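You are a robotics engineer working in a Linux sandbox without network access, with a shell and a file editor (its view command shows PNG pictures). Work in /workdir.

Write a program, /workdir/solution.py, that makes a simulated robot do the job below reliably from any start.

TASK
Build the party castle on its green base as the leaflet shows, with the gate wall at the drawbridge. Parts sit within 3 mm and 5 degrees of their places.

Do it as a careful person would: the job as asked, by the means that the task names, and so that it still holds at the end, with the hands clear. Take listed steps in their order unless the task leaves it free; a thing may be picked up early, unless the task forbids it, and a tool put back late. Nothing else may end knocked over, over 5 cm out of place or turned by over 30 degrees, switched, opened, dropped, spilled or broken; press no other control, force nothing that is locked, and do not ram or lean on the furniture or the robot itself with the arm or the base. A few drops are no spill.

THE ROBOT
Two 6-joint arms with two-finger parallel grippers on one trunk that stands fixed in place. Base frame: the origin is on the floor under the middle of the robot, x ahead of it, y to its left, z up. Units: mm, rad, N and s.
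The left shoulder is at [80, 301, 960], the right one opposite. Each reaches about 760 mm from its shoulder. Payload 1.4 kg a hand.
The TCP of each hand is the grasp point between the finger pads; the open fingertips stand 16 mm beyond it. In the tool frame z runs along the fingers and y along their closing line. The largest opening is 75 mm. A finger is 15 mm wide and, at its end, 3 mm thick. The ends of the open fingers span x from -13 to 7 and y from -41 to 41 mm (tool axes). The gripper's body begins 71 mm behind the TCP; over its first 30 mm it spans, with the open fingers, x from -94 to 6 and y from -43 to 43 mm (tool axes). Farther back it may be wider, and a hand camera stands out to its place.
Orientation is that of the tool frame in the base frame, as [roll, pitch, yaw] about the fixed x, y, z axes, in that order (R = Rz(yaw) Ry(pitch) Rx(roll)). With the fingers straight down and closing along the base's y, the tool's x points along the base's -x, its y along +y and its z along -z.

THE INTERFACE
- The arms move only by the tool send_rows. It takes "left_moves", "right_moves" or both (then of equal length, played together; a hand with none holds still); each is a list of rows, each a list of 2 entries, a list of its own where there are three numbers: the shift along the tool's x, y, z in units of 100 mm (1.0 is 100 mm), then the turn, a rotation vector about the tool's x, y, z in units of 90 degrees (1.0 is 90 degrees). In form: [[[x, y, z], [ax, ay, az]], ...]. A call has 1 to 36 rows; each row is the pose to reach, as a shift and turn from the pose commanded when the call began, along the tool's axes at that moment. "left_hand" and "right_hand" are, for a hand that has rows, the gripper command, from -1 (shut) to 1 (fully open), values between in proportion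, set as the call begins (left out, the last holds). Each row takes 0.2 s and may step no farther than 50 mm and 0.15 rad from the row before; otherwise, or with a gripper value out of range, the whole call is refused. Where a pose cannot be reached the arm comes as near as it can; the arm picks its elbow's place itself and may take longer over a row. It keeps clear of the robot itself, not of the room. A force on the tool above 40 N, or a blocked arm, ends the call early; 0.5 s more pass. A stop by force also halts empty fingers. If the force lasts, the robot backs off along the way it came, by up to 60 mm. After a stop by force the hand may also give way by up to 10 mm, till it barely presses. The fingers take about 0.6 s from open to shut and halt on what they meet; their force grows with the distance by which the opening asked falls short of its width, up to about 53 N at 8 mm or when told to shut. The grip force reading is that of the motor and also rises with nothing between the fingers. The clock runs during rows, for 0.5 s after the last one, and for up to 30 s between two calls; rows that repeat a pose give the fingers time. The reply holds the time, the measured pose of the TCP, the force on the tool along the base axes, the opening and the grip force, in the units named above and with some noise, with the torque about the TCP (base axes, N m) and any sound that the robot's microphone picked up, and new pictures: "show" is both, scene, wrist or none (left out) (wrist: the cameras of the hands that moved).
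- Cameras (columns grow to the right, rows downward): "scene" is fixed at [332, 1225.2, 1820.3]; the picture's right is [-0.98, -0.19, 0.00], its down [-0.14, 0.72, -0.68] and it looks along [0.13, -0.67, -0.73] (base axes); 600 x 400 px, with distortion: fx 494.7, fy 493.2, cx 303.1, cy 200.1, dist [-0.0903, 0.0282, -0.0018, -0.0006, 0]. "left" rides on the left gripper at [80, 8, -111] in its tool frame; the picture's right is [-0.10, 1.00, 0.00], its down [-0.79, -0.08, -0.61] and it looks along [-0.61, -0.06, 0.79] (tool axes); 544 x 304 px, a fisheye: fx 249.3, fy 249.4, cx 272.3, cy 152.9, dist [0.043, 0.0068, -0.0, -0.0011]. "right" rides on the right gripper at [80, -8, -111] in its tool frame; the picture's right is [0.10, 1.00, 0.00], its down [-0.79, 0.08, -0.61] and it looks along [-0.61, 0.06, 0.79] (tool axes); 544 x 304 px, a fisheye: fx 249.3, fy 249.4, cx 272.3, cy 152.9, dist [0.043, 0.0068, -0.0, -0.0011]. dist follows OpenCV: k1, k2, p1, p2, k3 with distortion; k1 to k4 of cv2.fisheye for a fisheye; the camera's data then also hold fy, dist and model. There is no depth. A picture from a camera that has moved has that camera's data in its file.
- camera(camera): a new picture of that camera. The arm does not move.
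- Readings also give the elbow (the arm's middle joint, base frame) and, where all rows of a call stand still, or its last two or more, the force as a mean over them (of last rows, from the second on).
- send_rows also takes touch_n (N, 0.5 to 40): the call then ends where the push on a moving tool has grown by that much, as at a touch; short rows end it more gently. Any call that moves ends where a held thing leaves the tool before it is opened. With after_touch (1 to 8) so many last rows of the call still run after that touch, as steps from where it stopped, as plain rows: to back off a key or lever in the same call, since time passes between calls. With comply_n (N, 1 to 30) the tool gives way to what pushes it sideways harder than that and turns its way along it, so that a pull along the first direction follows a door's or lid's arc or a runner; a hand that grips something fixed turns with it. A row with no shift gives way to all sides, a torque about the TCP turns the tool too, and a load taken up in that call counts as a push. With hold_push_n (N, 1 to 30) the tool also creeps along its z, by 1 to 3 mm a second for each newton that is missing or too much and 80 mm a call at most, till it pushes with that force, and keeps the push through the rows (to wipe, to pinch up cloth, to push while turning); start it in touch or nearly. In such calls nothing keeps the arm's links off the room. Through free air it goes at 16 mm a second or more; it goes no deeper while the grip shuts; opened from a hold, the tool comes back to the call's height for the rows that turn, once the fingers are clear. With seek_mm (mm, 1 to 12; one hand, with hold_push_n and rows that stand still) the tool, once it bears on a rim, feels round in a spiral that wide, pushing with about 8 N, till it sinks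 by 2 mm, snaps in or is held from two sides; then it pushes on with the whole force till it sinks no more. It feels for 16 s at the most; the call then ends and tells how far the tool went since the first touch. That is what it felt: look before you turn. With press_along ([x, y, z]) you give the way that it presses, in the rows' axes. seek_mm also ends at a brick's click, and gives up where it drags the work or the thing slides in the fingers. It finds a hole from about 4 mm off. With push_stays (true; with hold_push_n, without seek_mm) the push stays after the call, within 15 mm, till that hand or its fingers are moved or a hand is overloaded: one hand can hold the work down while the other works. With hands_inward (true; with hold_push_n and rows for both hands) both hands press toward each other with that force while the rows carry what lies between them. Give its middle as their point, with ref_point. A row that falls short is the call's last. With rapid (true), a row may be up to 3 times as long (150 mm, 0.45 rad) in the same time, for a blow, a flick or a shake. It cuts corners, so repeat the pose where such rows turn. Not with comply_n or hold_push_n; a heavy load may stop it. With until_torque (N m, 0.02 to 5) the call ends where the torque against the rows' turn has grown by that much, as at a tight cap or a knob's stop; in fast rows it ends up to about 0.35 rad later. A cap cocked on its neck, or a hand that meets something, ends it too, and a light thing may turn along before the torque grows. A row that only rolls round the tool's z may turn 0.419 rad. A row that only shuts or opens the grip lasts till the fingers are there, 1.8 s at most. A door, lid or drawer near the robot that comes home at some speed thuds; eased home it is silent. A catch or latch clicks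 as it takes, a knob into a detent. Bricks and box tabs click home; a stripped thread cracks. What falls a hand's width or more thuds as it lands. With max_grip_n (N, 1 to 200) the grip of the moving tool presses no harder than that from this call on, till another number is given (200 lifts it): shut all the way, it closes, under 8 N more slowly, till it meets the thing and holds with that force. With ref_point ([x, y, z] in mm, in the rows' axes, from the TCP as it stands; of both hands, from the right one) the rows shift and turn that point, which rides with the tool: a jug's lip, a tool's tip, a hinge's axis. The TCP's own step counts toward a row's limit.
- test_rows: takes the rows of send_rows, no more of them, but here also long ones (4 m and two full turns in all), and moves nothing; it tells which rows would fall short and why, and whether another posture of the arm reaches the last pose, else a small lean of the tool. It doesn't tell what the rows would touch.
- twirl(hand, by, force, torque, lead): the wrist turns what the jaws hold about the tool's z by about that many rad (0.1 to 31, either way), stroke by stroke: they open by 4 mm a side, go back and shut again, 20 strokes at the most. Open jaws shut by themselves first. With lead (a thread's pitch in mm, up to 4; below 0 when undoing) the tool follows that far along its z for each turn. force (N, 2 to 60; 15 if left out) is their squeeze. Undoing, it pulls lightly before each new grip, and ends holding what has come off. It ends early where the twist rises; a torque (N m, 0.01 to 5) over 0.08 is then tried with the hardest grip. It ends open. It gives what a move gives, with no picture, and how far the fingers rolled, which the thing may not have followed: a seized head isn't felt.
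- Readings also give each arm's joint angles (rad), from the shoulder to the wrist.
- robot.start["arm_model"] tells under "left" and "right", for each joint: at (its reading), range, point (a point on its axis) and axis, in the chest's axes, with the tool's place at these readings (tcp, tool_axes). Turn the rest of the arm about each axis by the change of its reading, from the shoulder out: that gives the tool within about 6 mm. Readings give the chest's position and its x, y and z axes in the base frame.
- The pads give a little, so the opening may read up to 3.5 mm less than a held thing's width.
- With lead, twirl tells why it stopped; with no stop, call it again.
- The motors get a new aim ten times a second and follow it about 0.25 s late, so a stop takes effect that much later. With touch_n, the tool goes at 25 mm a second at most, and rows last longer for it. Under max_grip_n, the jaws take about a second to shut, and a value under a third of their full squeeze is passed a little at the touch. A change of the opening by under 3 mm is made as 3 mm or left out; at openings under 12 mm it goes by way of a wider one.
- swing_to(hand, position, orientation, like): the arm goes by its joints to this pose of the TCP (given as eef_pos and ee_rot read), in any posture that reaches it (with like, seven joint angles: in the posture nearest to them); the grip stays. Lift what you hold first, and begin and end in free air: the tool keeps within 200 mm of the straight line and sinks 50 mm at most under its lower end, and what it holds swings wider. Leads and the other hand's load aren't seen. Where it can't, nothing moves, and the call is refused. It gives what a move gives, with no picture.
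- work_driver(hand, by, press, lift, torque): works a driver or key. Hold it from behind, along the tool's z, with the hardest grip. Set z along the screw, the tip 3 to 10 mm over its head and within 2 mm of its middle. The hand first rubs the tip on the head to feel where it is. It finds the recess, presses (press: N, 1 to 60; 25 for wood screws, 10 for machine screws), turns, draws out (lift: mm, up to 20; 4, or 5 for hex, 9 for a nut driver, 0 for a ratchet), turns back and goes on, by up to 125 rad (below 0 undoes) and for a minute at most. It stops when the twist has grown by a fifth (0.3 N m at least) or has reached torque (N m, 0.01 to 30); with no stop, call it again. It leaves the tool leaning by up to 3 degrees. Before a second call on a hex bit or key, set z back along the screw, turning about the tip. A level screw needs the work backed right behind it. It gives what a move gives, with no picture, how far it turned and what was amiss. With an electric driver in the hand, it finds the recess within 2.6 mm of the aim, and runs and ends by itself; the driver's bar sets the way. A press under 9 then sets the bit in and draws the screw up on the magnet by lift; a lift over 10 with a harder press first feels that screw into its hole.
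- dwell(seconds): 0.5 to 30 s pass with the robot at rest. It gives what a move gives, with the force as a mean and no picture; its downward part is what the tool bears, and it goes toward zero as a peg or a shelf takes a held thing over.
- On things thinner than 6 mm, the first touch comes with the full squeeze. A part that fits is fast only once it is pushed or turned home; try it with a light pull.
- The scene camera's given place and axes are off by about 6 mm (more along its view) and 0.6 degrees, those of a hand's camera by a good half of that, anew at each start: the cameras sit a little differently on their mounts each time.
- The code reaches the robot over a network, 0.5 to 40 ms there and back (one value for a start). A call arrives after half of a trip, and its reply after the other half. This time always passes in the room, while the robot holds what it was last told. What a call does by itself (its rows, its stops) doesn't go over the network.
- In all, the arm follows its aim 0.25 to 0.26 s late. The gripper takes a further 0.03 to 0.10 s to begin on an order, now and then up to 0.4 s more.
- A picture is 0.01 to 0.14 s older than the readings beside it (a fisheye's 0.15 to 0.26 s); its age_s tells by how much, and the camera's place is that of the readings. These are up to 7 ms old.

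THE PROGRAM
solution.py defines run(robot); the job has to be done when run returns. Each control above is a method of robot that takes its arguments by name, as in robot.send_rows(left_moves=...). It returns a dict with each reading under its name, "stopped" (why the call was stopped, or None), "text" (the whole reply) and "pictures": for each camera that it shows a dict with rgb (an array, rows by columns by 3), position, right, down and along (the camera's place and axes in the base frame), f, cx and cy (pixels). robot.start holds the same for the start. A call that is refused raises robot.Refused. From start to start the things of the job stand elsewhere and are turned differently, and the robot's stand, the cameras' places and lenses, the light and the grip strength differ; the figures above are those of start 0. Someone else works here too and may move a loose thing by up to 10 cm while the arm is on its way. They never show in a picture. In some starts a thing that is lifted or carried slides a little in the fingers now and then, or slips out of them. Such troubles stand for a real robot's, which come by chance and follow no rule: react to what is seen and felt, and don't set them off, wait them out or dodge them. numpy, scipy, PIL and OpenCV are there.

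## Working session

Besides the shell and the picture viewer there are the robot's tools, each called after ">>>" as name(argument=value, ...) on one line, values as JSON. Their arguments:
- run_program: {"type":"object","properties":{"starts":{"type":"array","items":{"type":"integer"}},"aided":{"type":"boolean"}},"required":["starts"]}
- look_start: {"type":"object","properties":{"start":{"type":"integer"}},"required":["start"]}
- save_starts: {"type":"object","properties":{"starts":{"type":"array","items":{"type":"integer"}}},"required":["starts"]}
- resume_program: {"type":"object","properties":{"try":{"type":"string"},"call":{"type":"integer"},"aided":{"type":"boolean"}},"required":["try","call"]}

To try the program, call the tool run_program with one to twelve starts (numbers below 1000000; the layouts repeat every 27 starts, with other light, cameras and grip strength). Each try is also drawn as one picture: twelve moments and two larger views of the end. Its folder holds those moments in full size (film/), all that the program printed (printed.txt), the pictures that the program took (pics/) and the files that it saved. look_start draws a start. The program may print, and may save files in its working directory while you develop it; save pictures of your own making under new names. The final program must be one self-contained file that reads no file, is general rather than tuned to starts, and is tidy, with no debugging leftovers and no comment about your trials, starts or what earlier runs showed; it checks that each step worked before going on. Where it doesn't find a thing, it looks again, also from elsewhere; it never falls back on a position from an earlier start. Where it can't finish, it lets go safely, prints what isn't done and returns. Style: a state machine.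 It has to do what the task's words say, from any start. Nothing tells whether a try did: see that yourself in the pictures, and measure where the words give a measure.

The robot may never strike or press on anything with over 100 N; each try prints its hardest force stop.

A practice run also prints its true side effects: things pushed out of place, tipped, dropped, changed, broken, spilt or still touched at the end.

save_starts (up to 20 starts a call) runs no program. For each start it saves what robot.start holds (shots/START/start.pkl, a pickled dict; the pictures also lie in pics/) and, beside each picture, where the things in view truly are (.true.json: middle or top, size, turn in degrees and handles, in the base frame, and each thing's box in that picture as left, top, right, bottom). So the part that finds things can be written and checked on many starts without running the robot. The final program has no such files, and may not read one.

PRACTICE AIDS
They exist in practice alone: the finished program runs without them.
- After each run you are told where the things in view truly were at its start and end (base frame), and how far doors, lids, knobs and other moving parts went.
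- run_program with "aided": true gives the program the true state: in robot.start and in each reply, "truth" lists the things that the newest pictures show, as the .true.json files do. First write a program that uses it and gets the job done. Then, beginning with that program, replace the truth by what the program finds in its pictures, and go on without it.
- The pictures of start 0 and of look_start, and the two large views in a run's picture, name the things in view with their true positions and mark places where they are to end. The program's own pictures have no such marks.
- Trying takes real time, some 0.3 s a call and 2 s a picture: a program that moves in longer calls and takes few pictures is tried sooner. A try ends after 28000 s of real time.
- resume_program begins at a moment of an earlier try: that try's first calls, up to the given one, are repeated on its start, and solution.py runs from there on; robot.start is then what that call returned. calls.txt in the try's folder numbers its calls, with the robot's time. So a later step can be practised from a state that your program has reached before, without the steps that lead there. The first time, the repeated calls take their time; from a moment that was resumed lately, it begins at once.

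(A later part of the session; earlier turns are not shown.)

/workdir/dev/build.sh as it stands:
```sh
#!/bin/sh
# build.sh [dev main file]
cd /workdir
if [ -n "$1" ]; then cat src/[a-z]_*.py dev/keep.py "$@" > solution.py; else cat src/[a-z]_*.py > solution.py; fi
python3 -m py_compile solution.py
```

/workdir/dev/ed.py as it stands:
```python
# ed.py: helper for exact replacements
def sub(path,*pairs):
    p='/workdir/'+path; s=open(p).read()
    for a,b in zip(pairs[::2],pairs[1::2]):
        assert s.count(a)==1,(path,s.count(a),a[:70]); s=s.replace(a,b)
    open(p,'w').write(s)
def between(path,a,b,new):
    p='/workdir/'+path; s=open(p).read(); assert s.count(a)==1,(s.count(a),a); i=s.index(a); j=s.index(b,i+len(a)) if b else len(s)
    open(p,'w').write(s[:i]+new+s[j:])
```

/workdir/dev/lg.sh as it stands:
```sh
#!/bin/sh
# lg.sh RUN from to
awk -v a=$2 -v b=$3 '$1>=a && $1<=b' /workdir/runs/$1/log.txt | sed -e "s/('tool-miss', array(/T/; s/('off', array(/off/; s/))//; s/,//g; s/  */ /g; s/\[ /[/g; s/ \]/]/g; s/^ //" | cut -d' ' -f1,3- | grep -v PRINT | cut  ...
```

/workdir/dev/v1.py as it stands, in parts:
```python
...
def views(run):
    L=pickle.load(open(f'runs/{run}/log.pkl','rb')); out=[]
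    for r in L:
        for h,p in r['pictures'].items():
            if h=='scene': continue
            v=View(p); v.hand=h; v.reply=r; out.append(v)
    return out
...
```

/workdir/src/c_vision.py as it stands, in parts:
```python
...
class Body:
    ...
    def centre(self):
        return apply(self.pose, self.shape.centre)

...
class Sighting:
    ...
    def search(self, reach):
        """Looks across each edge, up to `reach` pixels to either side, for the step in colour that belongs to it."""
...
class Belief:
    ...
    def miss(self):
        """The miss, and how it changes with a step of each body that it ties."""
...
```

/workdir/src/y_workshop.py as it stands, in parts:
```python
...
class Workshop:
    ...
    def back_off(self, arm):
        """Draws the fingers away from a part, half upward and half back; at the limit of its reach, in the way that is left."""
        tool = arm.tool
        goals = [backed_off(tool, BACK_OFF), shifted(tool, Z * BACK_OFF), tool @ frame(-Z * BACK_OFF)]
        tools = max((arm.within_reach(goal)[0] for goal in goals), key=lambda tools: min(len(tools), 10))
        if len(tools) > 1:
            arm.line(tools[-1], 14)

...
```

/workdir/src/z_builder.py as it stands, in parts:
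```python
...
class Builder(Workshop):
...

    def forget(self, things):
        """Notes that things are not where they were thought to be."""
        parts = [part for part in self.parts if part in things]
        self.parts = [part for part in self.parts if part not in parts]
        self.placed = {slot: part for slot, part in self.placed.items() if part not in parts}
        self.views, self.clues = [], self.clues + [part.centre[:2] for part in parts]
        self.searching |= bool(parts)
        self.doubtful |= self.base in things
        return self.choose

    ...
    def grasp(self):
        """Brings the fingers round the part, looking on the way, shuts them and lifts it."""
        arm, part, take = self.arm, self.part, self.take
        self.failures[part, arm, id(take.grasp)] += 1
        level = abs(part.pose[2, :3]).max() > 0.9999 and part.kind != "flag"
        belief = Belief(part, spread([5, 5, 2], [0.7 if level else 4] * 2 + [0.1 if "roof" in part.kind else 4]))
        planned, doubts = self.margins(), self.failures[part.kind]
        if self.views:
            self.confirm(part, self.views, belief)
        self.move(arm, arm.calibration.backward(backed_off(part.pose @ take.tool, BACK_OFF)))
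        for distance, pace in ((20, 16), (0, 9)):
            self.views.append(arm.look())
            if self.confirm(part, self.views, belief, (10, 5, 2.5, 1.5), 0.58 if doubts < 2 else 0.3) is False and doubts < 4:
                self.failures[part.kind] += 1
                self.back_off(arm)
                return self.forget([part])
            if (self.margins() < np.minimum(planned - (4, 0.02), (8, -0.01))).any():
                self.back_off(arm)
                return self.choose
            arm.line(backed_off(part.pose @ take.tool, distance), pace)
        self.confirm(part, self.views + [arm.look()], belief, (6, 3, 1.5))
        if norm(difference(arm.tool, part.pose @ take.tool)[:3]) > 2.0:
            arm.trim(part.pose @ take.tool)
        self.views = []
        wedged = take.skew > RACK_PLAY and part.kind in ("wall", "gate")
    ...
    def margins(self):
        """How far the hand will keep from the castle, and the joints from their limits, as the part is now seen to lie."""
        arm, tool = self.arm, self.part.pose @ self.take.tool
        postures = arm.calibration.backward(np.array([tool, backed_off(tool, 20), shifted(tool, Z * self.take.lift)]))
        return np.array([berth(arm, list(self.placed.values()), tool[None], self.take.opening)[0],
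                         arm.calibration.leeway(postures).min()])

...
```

```bash
cd /workdir && python3 dev/ov.py 072_start1008 497 499 561 563 -s 1.3 -n 2; ls runs/072_start1008/*.pkl | tr '\n' ' ' | sed 's/runs\/072_start1008\///g'; sed -n 1,200p dev/m_run.py
```

```text
no picture 561
ck_1011.pkl ck_1027.pkl ck_1054.pkl ck_1058.pkl ck_1079.pkl ck_1094.pkl ck_1123.pkl ck_1129.pkl ck_113.pkl ck_1133.pkl ck_1137.pkl ck_154.pkl ck_169.pkl ck_197.pkl ck_218.pkl ck_243.pkl ck_262.pkl ck_287.pkl ck_307.pkl ck_332.pkl ck_346.pkl ck_374.pkl ck_394.pkl ck_416.pkl ck_430.pkl ck_455.pkl ck_475.pkl ck_476.pkl ck_479.pkl ck_494.pkl ck_499.pkl ck_513.pkl ck_535.pkl ck_554.pkl ck_556.pkl ck_575.pkl ck_577.pkl ck_597.pkl ck_619.pkl ck_639.pkl ck_661.pkl ck_681.pkl ck_697.pkl ck_699.pkl ck_715.pkl ck_717.pkl ck_734.pkl ck_739.pkl ck_741.pkl ck_748.pkl ck_755.pkl ck_767.pkl ck_789.pkl ck_809.pkl ck_854.pkl ck_871.pkl ck_915.pkl ck_935.pkl ck_962.pkl ck_98.pkl ck_982.pkl end.pkl fits.pkl reach_739.pkl 

def run(robot):
    opt=dict(l.split('=') for l in open('/workdir/dev/options.txt').read().split())
    resumed=robot.start.get('clock',0)>0.5
    rec=Recorder(robot); LOG=open('log.txt','w',buffering=1); FITS=[]; t0=time.process_time()
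    def log(*a): print(f'{rec.calls:4d} {rec.clock:6.0f}',*a,file=LOG)
    G_['log']=log
    if resumed:
        b=take(opt['resume'],rec); rec.calls=b.call; state=getattr(b,b.state)
        for a in b.arms:
            a.note(robot.start)
            if not hasattr(a,'casts'): a.casts=[colour_cast(a.picture)]
        b.setbacks=(Trouble,robot.Refused,ValueError)
        for s,p in b.placed.items():
            if getattr(p,'stance',None) is None: p.stance=inverse(b.base.pose)@p.pose if s in FLAGS+ROOFS else s.pose
    else: b=Builder(rec); state=b.prepare
    cur=['']
    NAME={'tower':'castle tower','wall':'castle wall','gate':'gate wall','flag':'castle flag','base':'castle base'}
    def things(t): return t['things'] if isinstance(t,dict) and 'things' in t else [x for v in t.values() for x in things(v)] if isinstance(t,dict) else t
    def true(p):
        if rec.truth is None: return ''
        T=[t for t in things(rec.truth) if t['name']==NAME.get(p.kind,'tower roof')]; c=p.centre
        if not T: return 'true?'
        t=min(T,key=lambda t:norm(t['centre']-c)); per={'tower':90,'wall':180,'gate':180}.get(p.kind,360)
        return f"true {np.int32(np.round(t['centre']-c))} L{t['tilt']}"+('' if 'roof' in p.kind else f" Y{wrap(t['yaw']-yaw_of(p.pose)/DEG,per):.0f}")
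    seen={}
    def watch(t):
        now={}
        for x in things(t): now.setdefault(x['name'],[]).append(np.array(x['centre']))
            for c in v:
                if k in seen and ('castle' in k or 'roof' in k or 'gate' in k) and min(norm(c-o) for o in seen[k])>4 and (b.part is None or norm(c-b.part.centre)>45) and (b.take is None or norm(c-b.arm.tool[:3,3])>75) and all(norm(c-q.centre)>9 for q in b.things()) and b.fixtures: log('   TRULY MOVED',k,c)
            seen.setdefault(k,[]).extend(c for c in v if all(norm(c-o)>1 for o in seen[k]))
    rec.watch=watch
    if 'scene' in opt:
        def scene(r,kw):
            cv2.imwrite(f'sc_{rec.calls}.png',r['pictures']['scene']['rgb'][:,:,::-1]); log('   scene',[(k[0],len(v)) for k,v in kw.items() if k.endswith('moves')],*[np.int32(r[h+'_eef_pos']) for h in SIDES],*[np.round(r[h+'_joint angles'],2) for h in SIDES],*[np.int32(t['centre']) for t in things(r['truth']) if t['name'] in('castle tower','gate wall')])
            if rec.calls>=int(opt['scene']): raise Stop
        rec.scene=scene
    def patch(owner,name):
        def deco(g):
            f=owner[name] if isinstance(owner,dict) else getattr(owner,name)
            h=lambda *a,**k:g(f,*a,**k); h.__name__=name
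            owner.__setitem__(name,h) if isinstance(owner,dict) else setattr(owner,name,h)
        return deco
    @patch(Arm,'look')
    def _(f,a):
        v=f(a); v.number=rec.calls; v.side=a.side; return v
    last=[None]
    @patch(G_,'fit')
    def _(f,*a,**k):
        r=f(*a,**k); last[0]=r[0]; return r
    def record(tag):
        by={}
        for s in last[0] or []:
            if len(s.points):
                m=np.full(len(s.points),np.nan); m[s.found]=s.misses()[0]
                by.setdefault((s.view.number,s.view.side),[]).append(np.column_stack([s.view.project(apply(s.body.pose,s.points)),m]).astype(np.float32))
        for k,v in by.items(): FITS.append((tag,*k,np.vstack(v)))
    def agr(body): return '/'.join(f'{s.agreeing()}:{len(s.points)}' for s in last[0] if s.body is body)
    quiet=[0]
    @patch(Workshop,'gone')
    def _(f,w,v):
        quiet[0]=1; r=f(w,v); quiet[0]=0
        if r: log('   GONE',[(p.kind,np.int32(p.centre).tolist(),true(p)) for p in r])
        return r
    @patch(Workshop,'confirm')
    def _(f,w,th,views,*a,**k):
        p=th.pose; r=f(w,th,views,*a,**k)
        if views and (not quiet[0] or r is False):
            record(cur[0]); log('   confirm',th.kind,r,fmt(difference(th.pose,p)),agr(th),('tool-miss',fmt(difference(w.arm.tool,th.pose@w.take.tool))) if cur[0]=='grasp' and not w.arm.load else '',true(th))
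        return r
    @patch(Workshop,'fit_castle')
    def _(f,w,views,part=None,*a,**k):
        if not a:
            w.p0=[v.pose for v in views],w.base.pose; r=f(w,views,part); record(cur[0])
            for s,q in [(None,w.base),*w.placed.items()]:
                if shown(r,q) is False or cur[0]=='inspect': log('   ABSENT' if shown(r,q) is False else '   seen',s and s.name,agr(q),fmt(difference(q.pose,w.base.pose@s.pose)) if s else '',true(q))
            return r
        p,B=w.p0; r=f(w,views,part,*a,**k); record(cur[0])
        log('   castle base',agr(w.base),fmt(difference(w.base.pose,B))[[0,1,5]],'part',agr(part),'cam',*[norm(difference(v.pose,q)[:3]).round(1) for v,q in zip(views,p)],*(('off',fmt(difference(part.pose,w.seat(w.slot)))) if part and (cur[0]!='line_up' or part.pose[2,3]<w.entry()[2,3]+5) else ()),true(part))
        return r
    @patch(Workshop,'find_slide')
    def _(f,w,a,views):
        p=a.load.pose; f(w,a,views); d=difference(a.load.pose,p)
        if len(views)==1 or norm(d[:3])>3:
            last[0]=[Sighting(v,a.load,w.things()) for v in views]; [s.search(1.5) for s in last[0]]; record('slide')
            log('   SLID' if norm(d[:3])>5 else '   hold',fmt(d),agr(a.load),a.opening,true(a.load))
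    @patch(Builder,'watch_flag')
    def _(f,w):
        r=f(w); log('   flag twist %.1f'%(w.twist/DEG),'lean %.1f'%(lean_of(w.part.pose)/DEG),agr(w.part),'tool-miss',fmt(difference(r,w.take.pose@w.take.tool)),'touch %.1f'%touching(r,w.part.pose,w.excess),true(w.part)); return r
    @patch(Builder,'look_at_flag')
    def _(f,w,views):
        r=f(w,views)
        if cur[0]=='check_flag': record('flag'); log('   look',w.slot.name,len(views),'twist %.1f'%(w.twist/DEG),'lean %.1f'%(lean_of(w.part.pose)/DEG),'share %.2f'%r,agr(w.part),true(w.part),*[np.round(unit(v.pose[:3,3]-w.part.centre)@w.part.pose[:3,:3],1) for v in views])
        return r
    @patch(Arm,'send')
    def _(f,a,aims,*x,**k):
        a0=a.aim
        try: return f(a,aims,*x,**k)
        except Trouble as e:
            if 'reach' in str(e): keep((a.sign,a0,np.array(aims),a.other.read,str(e)),f'reach_{rec.calls}.pkl')
            raise
    @patch(Arm,'dipped')
    def _(f,a,h):
        r=f(a,h); log('     miss',np.round(difference(r[1],b.entry())*[1,1,1,1/DEG,1/DEG,1/DEG],2)[[0,1,3,4,5]],'h %.1f'%(a.load.pose[2,3]-h),'hold',fmt(difference(a.hold,inverse(b.take.grasp.tool)))); return r
    for n in('shake_to','dip','trim','shake'):
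        @patch(Arm,n)
        def _(f,a,*x,n=n):
            r=f(a,*x); log('    ',n,*((np.flatnonzero(x[1])+1,) if n=='shake' else ('F',a.force))); return r
    @patch(Arm,'grip')
    def _(f,a,o,*x,**k):
        r=f(a,o,*x,**k)
        if cur[0] in('grasp','push_home','set_down','turn_flag'): log('   grip',o,'->',a.opening,'F',a.force,*(['sag %.1f'%(b.origin[2,3]+b.take.lift-a.tool[2,3])] if a.load and cur[0]=='grasp' else []))
        return r
    @patch(Workshop,'recognise')
    def _(f,w,views):
        n=len(w.parts); f(w,views); log('   found',*[f'{p.kind}{np.int32(p.centre)}L{lean_of(p.pose)/DEG:.0f}' for p in w.parts[n:]],[(x.kind,np.int32(x.pose[:2,3]).tolist()) for x in w.fixtures],'missing',dict(w.missing()))
        if w.missing() and 'views' in opt or opt.get('views')=='2': keep(w,f'views_{rec.calls}.pkl')
    class Stop(Exception): pass
    STATES=[n for n in vars(Builder) if n in 'prepare take_stock choose approach grasp set_down carry line_up push_home check_place recover finish post_observer inspect turn_flag reach_flag check_flag'.split()]
    for n in STATES:
        @patch(Builder,n)
        def _(f,w,n=n):
            cur[0]=n
            if n in('choose','recover'):
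                w.call=rec.calls; w.state=n; w.sightings=None; v=w.views; w.views=[]; keep(w,f'ck_{rec.calls}.pkl'); w.views=v
                with open('fits.pkl','wb') as o: pickle.dump(FITS,o)
            if len(w.placed)>=int(opt.get('parts',99)) and n=='choose' or w.troubles>int(opt.get('troubles',99)): raise Stop
            log(n.upper()); t=time.process_time()
            try: r=f(w)
            except w.setbacks as e: log('  TROUBLE',e,traceback.format_exc() if isinstance(e,ValueError) else ''); w.said=getattr(w,'said',[])+[f'{rec.calls} {n} {e}'[:90]]; raise
            if n=='choose' and r==w.approach:
                k=w.take; T=k.pose@k.tool
                log('  ->',w.slot.name,np.int32(w.part.centre),k.arm.side,'pinch',k.grasp.pinch,'tilt %.0f'%(math.acos(-T[2,2])/DEG),'in part %.0f'%(math.acos(-k.grasp.tool[2,2])/DEG),'skew %.0f'%(k.skew/DEG),'open',k.opening,'rest',None if w.rest is None else (np.int32(w.rest[:3,3]),round(lean_of(w.rest)/DEG)),'cpu %.0f'%(time.process_time()-t))
            return r
    G_['print']=lambda *a,**k:(__import__('builtins').print(*a,**k) if k else log('PRINT',*a))
    try: experiment(b) if 'experiment' in G_ else b.run(getattr(b,state.__name__ if not resumed else b.state))
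    except Stop: pass
    except Exception: log(traceback.format_exc()); b.said=getattr(b,'said',[])+[traceback.format_exc()[-200:]]
    with open('fits.pkl','wb') as o: pickle.dump(FITS,o)
    b.views=[]; b.sightings=None; keep(b,'end.pkl')
    log('END placed',len(b.placed),'troubles',b.troubles,'cpu',round(time.process_time()-t0))
    __import__('builtins').print(len(b.placed),'placed')
```

View /workdir/viz/a.png

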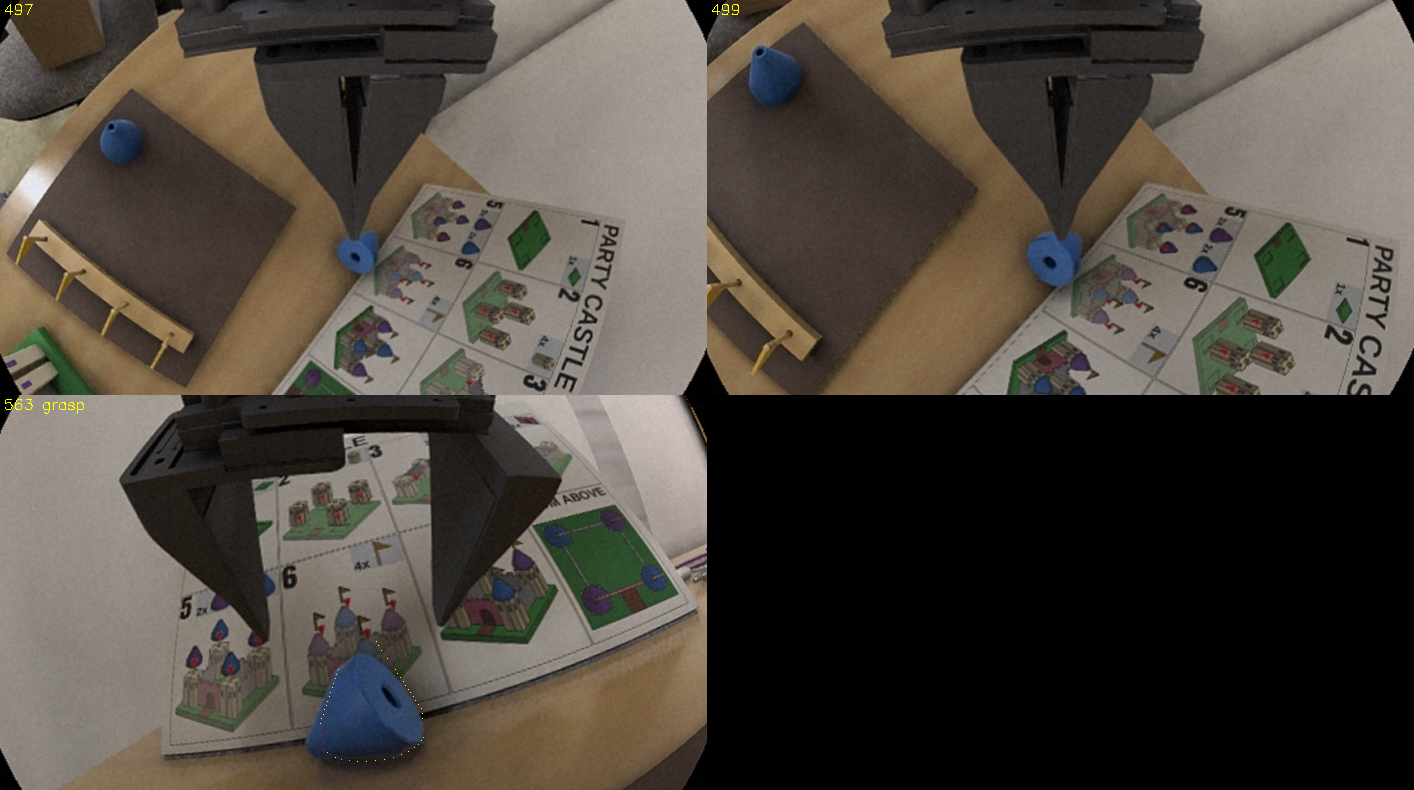

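```bash
cd /workdir && for f in runs/0[4-7]*/log.txt; do awk -v f=$(basename $(dirname $f)) '/ -> /&&/pinch/{part=$0} /left the tool|has slipped out|not held as/{split(part,a,"->"); split(a[2],b,"["); print f, $1, b[1], "|", substr($0,20,70)}' $f; done | sed 's/  */ /g' | head -70; ls -d runs/0[4-7]*/log.txt | wc -l
```

```text
044_start152 442 right wall | LE stopped in row 4 (right hand): the held thing left the tool; the co
044_start152 442 right wall | rasp: stopped in row 4 (right hand): the held thing left the tool; the
044_start152 478 right wall | LE stopped in row 4 (right hand): the held thing left the tool; the co
044_start152 478 right wall | rasp: stopped in row 4 (right hand): the held thing left the tool; the
047_start152 <run_path>.Trouble: | stopped in row 8 (left hand): the held thing left the tool; the comma
050_start152 485 | LE stopped in row 3 (left hand): the held thing left the tool; the com
050_start152 485 | uble stopped in row 3 (left hand): the held thing left the tool; the c
051_start152 362 | LE stopped in row 6 (left hand): the held thing left the tool; the com
051_start152 362 | uble stopped in row 6 (left hand): the held thing left the tool; the c
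051_start152 388 | LE stopped in row 6 (right hand): the held thing left the tool; the co
051_start152 388 | uble stopped in row 6 (right hand): the held thing left the tool; the 
051_start152 414 | LE stopped in row 6 (left hand): the held thing left the tool; the com
051_start152 414 | uble stopped in row 6 (left hand): the held thing left the tool; the c
051_start152 436 | LE stopped in row 4 (right hand): the held thing left the tool; the co
051_start152 436 | uble stopped in row 4 (right hand): the held thing left the tool; the 
053_start206 173 front right tower | LE stopped in row 6 (left hand): the held thing left the tool; the com
053_start206 173 front right tower | arry: stopped in row 6 (left hand): the held thing left the tool; the 
053_start207 304 back left tower | LE stopped in row 5 (left hand): the held thing left the tool; the com
053_start207 304 back left tower | arry: stopped in row 5 (left hand): the held thing left the tool; the 
053_start222 200 front right tower | LE stopped in row 5 (left hand): the held thing left the tool; the com
053_start222 200 front right tower | arry: stopped in row 5 (left hand): the held thing left the tool; the 
057_start251 203 back right tower | LE stopped in row 35 (left hand): the held thing left the tool; the co
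057_start251 203 back right tower | arry: stopped in row 35 (left hand): the held thing left the tool; the
058_start286 242 back left tower | LE stopped in row 5 (left hand): the held thing left the tool; the com
058_start286 242 back left tower | arry: stopped in row 5 (left hand): the held thing left the tool; the 
059_start295 320 front right tower | LE stopped in row 6 (left hand): the held thing left the tool; the com
059_start295 320 front right tower | et_down: stopped in row 6 (left hand): the held thing left the tool; t
059_start298 583 back left roof | LE stopped in row 6 (left hand): the held thing left the tool; the com
059_start298 583 back left roof | rasp: stopped in row 6 (left hand): the held thing left the tool; the 
061_start295 738 back right roof | LE stopped in row 5 (right hand): the held thing left the tool; the co
061_start295 738 back right roof | rasp: stopped in row 5 (right hand): the held thing left the tool; the
062_start318 665 front right roof | LE the blue roof is not held as it should be 
062_start318 665 front right roof | rasp: the blue roof is not held as it should be
064_start326 541 back right roof | LE stopped in row 15 (right hand): the held thing left the tool; the c
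064_start326 541 back right roof | arry: stopped in row 15 (right hand): the held thing left the tool; th
064_start327 606 back left roof | LE stopped in row 6 (left hand): the held thing left the tool; the com
064_start327 606 back left roof | rasp: stopped in row 6 (left hand): the held thing left the tool; the 
064_start336 245 back left tower | LE stopped in row 6 (left hand): the held thing left the tool; the com
064_start336 245 back left tower | et_down: stopped in row 6 (left hand): the held thing left the tool; t
065_start338 120 back left tower | LE stopped in row 6 (left hand): the held thing left the tool; the com
065_start338 120 back left tower | arry: stopped in row 6 (left hand): the held thing left the tool; the 
065_start347 114 front left tower | LE stopped in row 5 (left hand): the held thing left the tool; the com
065_start347 114 front left tower | arry: stopped in row 5 (left hand): the held thing left the tool; the 
072_start1008 476 front right roof | LE stopped in row 5 (left hand): the held thing left the tool; the com
072_start1008 476 front right roof | arry: stopped in row 5 (left hand): the held thing left the tool; the 
124
```

```bash
cd /workdir && for f in runs/0[4-7]*/log.txt; do awk -v f=$(basename $(dirname $f)) '/ -> /&&/pinch/{part=$0} /SLID/{split(part,a,"->"); split(a[2],b,"["); print b[1]}' $f; done | awk '{print $NF}' | sort | uniq -c; grep -h TROUBLE runs/06[0-9]*/log.txt runs/07*/log.txt | cut -c20- | sed 's/[0-9.]\+/N/g; s/front\|back\|left\|right\|blue\|purple//g; s/  */ /g' | cut -c1-70 | sort | uniq -c | sort -rn | head -30; ls -d runs/06[0-9]*/log.txt runs/07*/log.txt | wc -l
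```

```text
     43 flag
      8 gate
      1 roof
     48 tower
     20 wall
      7 LE stopped in row N ( hand): the held thing the tool; the commanded po
      4 N N N N] pace N TROUBLE hand out of reach, approached as far as the ar
      4 LE stopped in row N ( hand): the force on the tool passed its limit at
      3 LE the roof doesn't sit in the fingers as it should 
      3 LE hand out of reach, approached as far as the arm can: row N (row N: 
      2 LE the wall doesn't go in 
      2 LE the roof doesn't go in 
      2 LE the fingers stop at N mm on the roof 
      1 LE the tower doesn't go in 
      1 LE the roof is not held as it should be 
      1 LE the gate doesn't go in 
      1 LE the flag doesn't go in 
      1 LE the castle is not as it was 
      1 LE no free way for the arm 
52
```

```bash
cd /workdir && cat > dev/t109.py <<'E'
import glob,re,collections,numpy as np
S=collections.defaultdict(list)
for f in sorted(glob.glob('runs/0[567]*/log.txt')):
    st='';k=0
    for l in open(f):
        w=l.split()
        if len(w)==3 and w[2].isupper(): st=w[2];k=0
        m=re.search(r'confirm (\w+ roof|\w+) (True|False|None) \[.*?\] (\S+) .*tool-miss.*true \[(.*?)\] L(\d+)',l)
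        if m and st=='GRASP':
            c=[tuple(map(int,x.split(':'))) for x in m.group(3).split('/')]
            if len(c)in(2,3): S[m.group(1).split()[-1]].append((c[-1][0],c[-1][1],len(c),int(m.group(5)),m.group(2),f.split('/')[1],w[0],m.group(4)))
for k,v in S.items():
    r=np.array([(a+14)/max(b,1) for a,b,*_ in v]); print(k,len(v),np.percentile(r,[1,2,5,10,25,50]).round(2))
    if k=='roof':
        for i in np.argsort(r)[:45]: print('   ',round(r[i],2),v[i])
E
python3 dev/t109.py
```

```text
wall 598 [0.4  0.68 1.05 1.1  1.18 1.21]
gate 196 [1.05 1.08 1.12 1.15 1.18 1.2 ]
tower 1003 [0.07 0.09 0.14 0.39 0.98 1.02]
roof 817 [0.16 0.29 0.88 1.02 1.09 1.13]
    0.15 (0, 93, 2, 0, 'False', '064_start326', '433', '69 60 -1')
    0.15 (0, 92, 2, 0, 'False', '058_start291', '570', ' 9 90  2')
    0.15 (0, 92, 2, 0, 'False', '062_start322', '604', ' 30 -79  -1')
    0.15 (0, 92, 2, 0, 'False', '062_start320', '550', '79  3  0')
    0.15 (0, 92, 2, 19, 'False', '056_start260', '650', '-15  -9  -2')
    0.15 (0, 92, 2, 0, 'False', '057_start258', '511', ' 41 -69  -2')
    0.16 (0, 87, 2, 0, 'False', '065_start339', '569', '-62  -6   1')
    0.16 (1, 93, 2, 18, 'False', '065_start341', '529', '-14  -5  -3')
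    0.16 (1, 93, 2, 0, 'False', '053_start217', '745', '50 37  0')
    0.16 (1, 92, 2, 0, 'False', '064_start327', '539', '-41  28   0')
    0.18 (1, 85, 2, 19, 'False', '062_start314', '649', '-16 -10  -2')
    0.18 (3, 94, 2, 20, 'False', '068_start1000', '625', '-2  2 -4')
    0.18 (3, 93, 2, 0, 'False', '064_start334', '531', ' 70 -13   2')
    0.19 (4, 93, 2, 0, 'False', '058_start282', '523', '104   7   1')
    0.24 (8, 92, 2, 21, 'False', '065_start343', '616', '-12  -1  -1')
    0.27 (11, 93, 2, 20, 'False', '059_start298', '696', '-2 -1 -3')
    0.29 (8, 75, 3, 115, 'None', '072_start1008', '565', '  4  20 -14')
    0.3 (13, 91, 2, 20, 'False', '068_start1000', '636', '-1  1 -2')
    0.31 (15, 93, 2, 19, 'False', '057_start244', '638', ' 1  1 -4')
    0.41 (24, 92, 2, 19, 'False', '053_start227', '559', '-12  -3  -3')
    0.45 (27, 92, 2, 19, 'False', '072_start1000', '658', '-1  0 -1')
    0.45 (27, 92, 2, 114, 'False', '072_start1008', '747', '  4  17 -19')
    0.46 (28, 92, 2, 20, 'False', '066_start370', '526', '-14   1  -4')
    0.53 (34, 91, 2, 16, 'False', '064_start327', '634', '-1 -1 -2')
    0.59 (41, 94, 2, 19, 'True', '062_start325', '599', ' 1  0 -3')
    0.59 (41, 93, 2, 19, 'True', '053_start217', '714', ' 0 -1 -3')
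    0.62 (43, 92, 2, 21, 'True', '065_start343', '627', '-10  -2  -3')
    0.63 (44, 92, 2, 19, 'True', '072_start1000', '671', ' 3  2 -2')
    0.63 (45, 93, 2, 19, 'True', '055_start260', '614', '-10  -8   1')
    0.65 (38, 80, 2, 115, 'True', '072_start1008', '668', '  7  21 -16')
    0.65 (46, 92, 3, 14, 'True', '072_start1009', '516', ' 6  3 -2')
    0.67 (43, 85, 3, 19, 'True', '062_start325', '601', ' 0 -1  1')
    0.67 (48, 92, 2, 14, 'True', '072_start1009', '514', ' 5  3 -2')
    0.68 (49, 93, 3, 19, 'True', '053_start217', '716', ' 0 -3  1')
    0.68 (39, 78, 2, 115, 'True', '072_start1008', '563', '  4  20 -14')
    0.77 (33, 61, 3, 115, 'True', '072_start1008', '670', ' 10  21 -18')
    0.82 (57, 87, 3, 12, 'True', '062_start317', '532', '-9  1  1')
    0.82 (47, 74, 3, 19, 'True', '055_start260', '616', '-8 -7  0')
    0.83 (29, 52, 3, 13, 'True', '059_start305', '573', '11 -4 -2')
    0.83 (61, 90, 2, 19, 'True', '053_start227', '570', '-7 -3 -1')
    0.85 (30, 52, 3, 13, 'True', '057_start251', '713', '11 -3 -1')
    0.89 (66, 90, 3, 0, 'True', '057_start258', '602', '2 1 0')
    0.9 (68, 91, 3, 19, 'True', '053_start227', '572', '-6 -2  0')
    0.92 (53, 73, 2, 0, 'True', '059_start300', '544', ' 5 -1  2')
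    0.95 (73, 92, 3, 0, 'True', '065_start339', '486', '2 1 1')
flag 766 [0.41 0.62 0.73 0.82 0.94 1.02]
```

```bash
cd /workdir && grep found runs/072_start1000/log.txt | cut -c1-700; dev/lg.sh 072_start1000 648 690 200 | head -50; python3 dev/ov.py 072_start1000 655 656 658 669 671 -s 1.3 -n 2
```

```text
  98    199    found gate[ 501 -152  778]L0 wall[ 626 -148  770]L0 wall[ 439 -154  770]L0 wall[ 563 -150  770]L0 blue roof[363 340 762]L13 blue roof[454 528 766]L0 purple roof[ 365 -175  757]L0 purple roof[ 397 -289  765]L0 tower[703 482 785]L0 tower[603 606 785]L0 tower[438 641 785]L0 tower[529 417 794]L0 flag[554 313 769]L3 flag[492 313 770]L3 flag[430 313 769]L3 flag[616 313 769]L3 [('leaflet', [760, 460]), ('rack', [533, -207]), ('stand', [523, 412])] missing {}
 666   1014    found purple roof[ 393 -297  771]L21 [('leaflet', [760, 460]), ('rack', [533, -207]), ('stand', [523, 412])] missing {}
 775   1178    found flag[556 318 771]L3 [('leaflet', [760, 460]), ('rack', [533, -207]), ('stand', [523, 412])] missing {}
648 grip 72.0 -> 72.2 F [1.2 -1.1 0.1]
649 CHECK_PLACE
651 castle base 26:36/145:176 [0.3 -0.1 0.1] part 90:92/83:92 cam 1.2 0.8 off [-1. 0.1 1. 0.1 1.1 0.8] true [5 -1 -1] L0
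651 CHOOSE
651 -> back right roof [397 -289 765] right pinch [0. 0. 12.13] tilt 38 in part 38 skew 0 open 75.0 rest None cpu 0
651 APPROACH
656 GRASP
656 confirm purple roof True [-5.7 0. -1.4 1.2 -0.4 -0.] 46:66 T[26.6 -36.2 176.9 -35. -2.5 22.7] true [-1 0 -1] L19
658 confirm purple roof False [0. 0. 0. 0. 0. 0.] 44:63/27:92 T[-18. -9.6 50. -0.3 0.5 0.1] true [-1 0 -1] L19
659 CHOOSE
659 TAKE_STOCK
666 found purple roof[393 -297 771]L21 [('leaflet' [760 460]) ('rack' [533 -207]) ('stand' [523 412])] missing {}
666 CHOOSE
666 -> back right roof [393 -297 771] right pinch [0. 0. 12.13] tilt 26 in part 38 skew 0 open 75.0 rest None cpu 0
666 APPROACH
669 GRASP
669 confirm purple roof True [-3.3 1.9 -1.7 -5. -5.7 -0.] 42:92 T[-38.9 34.4 164.7 8. 2.9 6.1] true [2 3 -6] L19
671 confirm purple roof True [3. -0.8 -3.6 -5.5 -9.1 0.1] 58:92/44:92 T[-18. 6. 54.5 5.5 10. 0.2] true [3 2 -2] L19
673 confirm purple roof True [2.5 -3. -1.4 -10.8 -6.5 -0.8] 58:58/92:92/86:93 T[-11.1 0.7 20.1 10.8 7.2 0.7] true [4 0 -1] L19
675 confirm purple roof True [0.4 -0.5 -0.7 -0.1 0.1 -0.] 57:57/92:92/85:93/57:60 T[-8.3 1.9 -2.4 -0. 1.3 0.7] true [3 0 0] L19
681 trim F [1. 1.6 -5.7]
682 grip 0 -> 52.5 F [1.6 2.6 -0.4]
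684 grip 0 -> 52.5 F [-1.2 0.4 -2.6] sag -5.0
684 CHOOSE
684 CARRY
685 POST_OBSERVER
688 LINE_UP
690 castle base 0:3/0:0 [-0. -0.3 -0.] part 54:55/37:38 cam 1.2 1.6 true [4 -1 0] L1
no picture 656
no picture 669
```

View /workdir/viz/a.png

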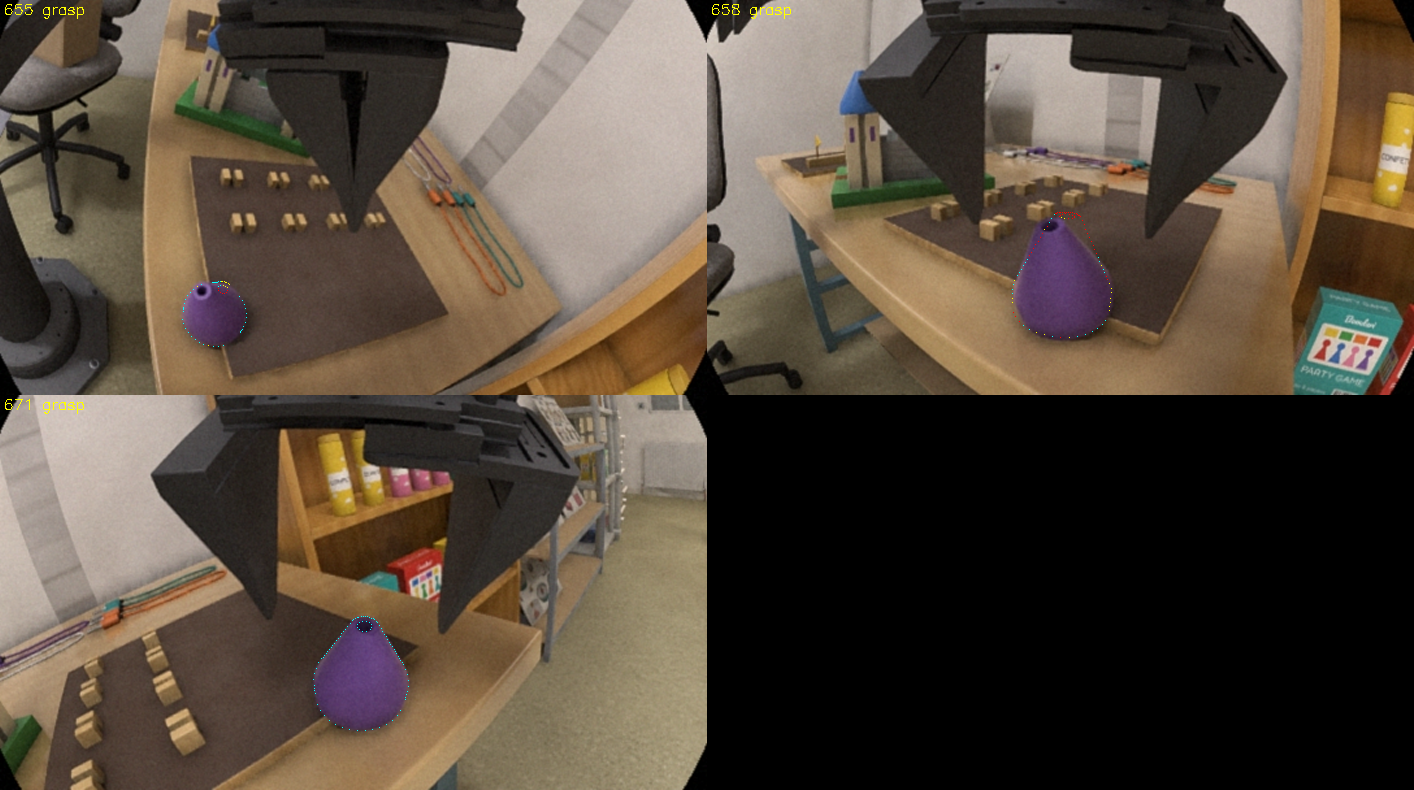

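```bash
cd /workdir && python3 - <<'E'
exec(open('dev/ed.py').read())
p='src/z_builder.py'
sub(p,'''    def forget(self, things):
        """Notes that things are not where they were thought to be."""''','''    def forget(self, things, views=()):
        """Notes that things are not where they were thought to be; `views` are new pictures that may help to find them."""''')
sub(p,'''self.views, self.clues = [], self.clues + [part.centre[:2] for part in parts]''','''self.views, self.clues = list(views), self.clues + [part.centre[:2] for part in parts]''')
sub(p,'''        planned, doubts = self.margins(), self.failures[part.kind]
''','''        planned, doubts = self.margins(), self.failures[part.kind]
        least = 0.3 if doubts > 1 else 0.8 if "roof" in part.kind else 0.58  # a cone half fits in any pose
''')
sub(p,'''(10, 5, 2.5, 1.5), 0.58 if doubts < 2 else 0.3) is False''','''(10, 5, 2.5, 1.5), least) is False''')
sub(p,'''                self.back_off(arm)
                return self.forget([part])
            if (self.margins()''','''                self.back_off(arm)
                return self.forget([part], self.views[-1:])
            if (self.margins()''')
E
grep -n "def shown" -A7 src/i_finding.py; cat dev/options.txt; echo "parts=12 troubles=8 views=2 resume=/workdir/runs/072_start1008/ck_556.pkl" > dev/options.txt; dev/build.sh dev/m_run.py
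```

```text
26:def shown(sightings, body, least=0.3):
27-    """Whether a body is found where it should be: not if clearly less than the `least` share of its edges are.
28-    None if too little of it is in view to tell."""
29-    own = [sighting for sighting in sightings if sighting.body is body]
30-    count, total = sum(sighting.agreeing() for sighting in own), sum(len(sighting.points) for sighting in own)
31-    return False if count < least * total - 14 else True if count >= max(22, 0.42 * total) else None
32-
33-
parts=99 troubles=8 views=1
```

>>> resume_program(try="072_start1008", call=556, aided=true)

```text
start 1008: the program ran to its end; ended at 1093 s after 109 calls; force stops 0; side effects: none; picture: runs/073_start1008/film.png
truly, at the start (base frame, mm): castle base middle [501.0, 48.0, 739.0], turned 71.0 degrees; castle tower middle [448.0, 581.0, 785.0], turned -156.0 degrees; castle wall middle [501.0, -193.0, 770.0], turned -89.0 degrees; tower roof middle [664.0, 397.0, 757.0], turned -89.0 degrees; castle flag middle [387.0, 263.0, 769.0], turned -90.0 degrees; castle tower middle [541.0, 358.0, 794.0], turned -14.0 degrees; castle wall middle [377.0, -195.0, 770.0], turned -89.0 degrees; tower roof middle [381.0, -319.0, 766.0], turned 29.0 degrees; castle flag middle [449.0, 263.0, 769.0], turned -90.0 degrees; castle tower middle [655.0, 601.0, 785.0], turned 37.0 degrees; castle wall middle [563.0, -193.0, 770.0], turned -89.0 degrees; tower roof middle [691.0, -371.0, 757.0], turned 15.0 degrees; castle flag middle [511.0, 263.0, 769.0], turned -90.0 degrees; castle tower middle [488.0, 463.0, 794.0], turned -90.0 degrees; gate wall middle [439.0, -194.0, 778.0], turned -89.0 degrees; tower roof middle [387.0, 429.0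, 766.0], turned -164.0 degrees
truly, at the end (base frame, mm): castle base middle [501.0, 48.0, 739.0], turned 71.0 degrees; castle tower middle [452.0, 139.0, 795.0], turned 71.0 degrees; castle wall middle [430.0, 73.0, 779.0], turned -108.0 degrees; tower roof middle [723.0, 501.0, 748.0], turned 10.0 degrees; castle flag middle [387.0, 263.0, 769.0], turned -90.0 degrees; castle tower middle [540.0, -39.0, 795.0], turned -109.0 degrees; castle wall middle [517.0, 116.0, 779.0], turned -19.0 degrees; tower roof middle [539.0, -39.0, 867.0], turned -176.0 degrees; castle flag middle [449.0, 263.0, 769.0], turned -90.0 degrees; castle tower middle [407.0, 6.0, 795.0], turned -20.0 degrees; castle wall middle [473.0, -17.0, 779.0], turned 161.0 degrees; tower roof middle [452.0, 139.0, 867.0], turned 73.0 degrees; castle flag middle [511.0, 263.0, 769.0], turned -90.0 degrees; castle tower middle [585.0, 93.0, 795.0], turned -109.0 degrees; gate wall middle [562.0, 26.0, 787.0], turned -109.0 degrees; tower roof middle [584.0, 94.0, 867.0], turned -168.0 degrees
11 placed
```

```bash
cd /workdir && dev/lg.sh 073_start1008 0 2000 220 | head -120
```

```text
556 CHOOSE
556 -> back right roof [678 -379 757] right pinch [0. 0. 12.13] tilt 37 in part 38 skew 0 open 75.0 rest None cpu 1
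556 APPROACH
559 GRASP
559 confirm purple roof True [0.8 4.2 -0.6 0. -0.2 0.] 55:58 T[-70.9 40.9 175.6 -69.9 23.6 65.1] true [14 5 0] L0
561 confirm purple roof True [1.3 -1.5 0.2 0.2 0.1 0.] 56:58/82:92 T[-13.5 -4.2 58. -0.6 -1.2 -0.3] true [12 6 0] L0
563 confirm purple roof True [-0.4 0.6 -0.4 -0.1 0.2 -0.] 57:58/82:92/81:81 T[-3.5 -3.1 22.5 0.1 -0.3 -0.1] true [13 6 1] L0
565 confirm purple roof True [1.2 -0.4 0.8 0.1 -0.1 -0.] 57:58/81:92/81:81/61:61 T[2.3 -1.3 6. -0.3 -0.5 0.] true [11 6 0] L0
571 trim F [14.5 -3.7 -2.]
572 grip 0 -> 53.0 F [5.7 -1.1 0.5]
574 grip 0 -> 53.0 F [5.7 -2.5 -2.5] sag 6.3
574 CHOOSE
574 CARRY
575 POST_OBSERVER
578 TRULY MOVED castle flag [573. 263. 769.]
578 LINE_UP
580 castle base 0:0/78:99 [0.3 0.6 -0.] part 54:54/35:35 cam 1.8 2.5 true [10 6 -1] L1
581 shake_to F [-0.4 0.3 1.7]
583 castle base 0:0/71:94 [0.5 0.5 -0.1] part 54:54/33:33 cam 1.8 2.2 true [10 5 -1] L1
583 miss [-1.3 -1.46 -0.27 0.27 -0.12] h 15.9 hold [-1.7 0.1 -2.3 -0.1 0.1 0.]
584 shake [4 6]
586 castle base 0:0/75:97 [0.1 0.2 -0.] part 54:54/33:34 cam 1.4 1.9 true [10 5 -1] L2
586 miss [-0.59 -0.81 -0.22 0.12 -0.09] h 16.1 hold [-1.6 0.1 -2.4 -0. 0.2 0.]
587 shake [4 6]
589 castle base 0:0/78:98 [-0. 0.2 0.1] part 54:54/33:34 cam 2.0 2.2 true [10 5 -1] L2
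589 miss [0.26 0.12 0.09 -0. -0.26] h 16.3 hold [-1.6 0.1 -2.3 -0. 0. 0.]
591 dip F [-6.5 -6.5 -0.2]
593 castle base 6:6/76:96 [0.2 0. 0.] part 54:54/29:33 cam 1.9 1.9 off [-0.6 -0.9 4.6 -0.5 0.5 -0.2] true [9 4 -2] L0
593 PUSH_HOME
596 castle base 5:6/58:76 [0.6 0.8 -0.3] part 69:70/28:34 cam 0.7 2.9 off [-0.4 -0.2 0.7 -0.4 -0.1 0.2] true [9 4 -1] L1
597 grip 72.0 -> 72.2 F [4.3 3.5 1.7]
598 CHECK_PLACE
600 castle base 0:0/71:95 [-0. 0.4 0.3] part 89:94/81:93 cam 1.4 3.0 off [-0.6 -0.5 1.1 -0.2 0.2 -1.9] true [9 3 -1] L0
600 CHOOSE
600 -> back left roof [714 479 769] left pinch [0. 0. 12.5] tilt 50 in part 52 skew 0 open 75.0 rest None cpu 1
600 APPROACH
605 GRASP
605 confirm blue roof True [-2.6 4.1 -2.7 3.3 -0.3 -0.] 45:92 T[-87.7 30.3 206. 11.4 13.2 1.8] true [11 19 -19] L115
607 confirm blue roof False [0. 0. 0. 0. 0. 0.] 37:92/27:79 T[-24. -5.5 53.8 0. 0.3 -0.1] true [11 19 -19] L115
608 CHOOSE
608 TAKE_STOCK
615 found blue roof[716 492 748]L115 [('leaflet' [734 433]) ('rack' [456 -254]) ('stand' [471 356])] missing {}
615 CHOOSE
615 -> front left roof [366 -322 766] right pinch [0. 0. 11.7] tilt 30 in part 30 skew 0 open 75.0 rest None cpu 1
615 APPROACH
620 GRASP
620 confirm purple roof True [0.7 -0.8 0.2 -0.4 -0.1 -0.] 92:92 T[25.6 69. 175.8 18.1 -17. -9.] true [14 5 -1] L0
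622 confirm purple roof True [1.4 -1.6 -0. -0.3 -0.3 0.] 92:92/88:92 T[-3.9 13.7 50.8 0.6 0.5 -0.1] true [12 6 -1] L0
624 confirm purple roof True [0.4 2. -0.2 0.1 0. 0.] 92:92/73:77/68:77 T[-1.7 4.2 18.6 0. 0.2 0.1] true [12 4 -1] L0
626 confirm purple roof True [-0.1 -0.7 0.3 -0.1 0. -0.] 92:92/87:91/68:77/61:63 T[-1.4 0.4 -0.1 0.2 0. -0.1] true [12 5 -1] L0
627 grip 0 -> 52.1 F [1.1 0.7 1.8]
629 grip 0 -> 52.1 F [2.7 0.5 -4.1] sag -1.4
629 CHOOSE
629 CARRY
630 POST_OBSERVER
633 LINE_UP
635 castle base 50:70/28:44 [-0.6 -0.9 0.1] part 71:71/54:59 cam 1.0 2.0 true [12 4 -1] L1
636 shake_to F [-1.3 -0.5 0.3]
638 castle base 51:77/29:42 [-0.6 -0.2 0.2] part 71:71/52:60 cam 1.1 1.6 true [12 3 0] L3
638 miss [0.42 -1.26 -1.34 0.22 -0.31] h 14.4 hold [0.1 0. -0.3 0.1 2.8 -0.2]
639 shake [5 6]
641 castle base 55:79/29:44 [-0.1 -0.2 -0.1] part 71:71/55:60 cam 0.9 1.3 true [11 4 0] L3
641 miss [0.26 -0.04 -0.6 0.07 0.37] h 16.3 hold [-0.2 -0. -0.1 0.1 2.3 -0.2]
642 dip F [-6.6 -2.9 0.4]
644 castle base 60:87/29:44 [0.3 0.1 0.] part 71:71/49:54 cam 1.0 0.7 off [-0.9 -0.6 4.6 -0.8 0.3 0.2] true [12 4 0] L1
644 PUSH_HOME
647 castle base 54:78/29:42 [0.2 -0.2 0.1] part 71:71/54:56 cam 0.6 0.7 off [-0.4 0.3 0.6 -1.1 0.2 -0.3] true [11 4 0] L0
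648 grip 72.0 -> 72.2 F [2. 0.8 -0.3]
649 CHECK_PLACE
651 castle base 37:56/29:44 [-0.1 -0.1 0.] part 87:93/78:92 cam 0.8 1.1 off [-0.5 0.4 0.6 -0.5 0.4 -0.6] true [11 5 0] L0
651 CHOOSE
651 CHOOSE
651 TAKE_STOCK
658 found blue roof[715 493 749]L116 [('leaflet' [734 433]) ('rack' [456 -254]) ('stand' [471 356])] missing {}
658 CHOOSE
658 CHOOSE
658 TAKE_STOCK
663 found blue roof[716 493 748]L117 [('leaflet' [734 433]) ('rack' [456 -254]) ('stand' [471 356])] missing {}
663 CHOOSE
663 FINISH
665 END placed 11 troubles 2 cpu 14
```

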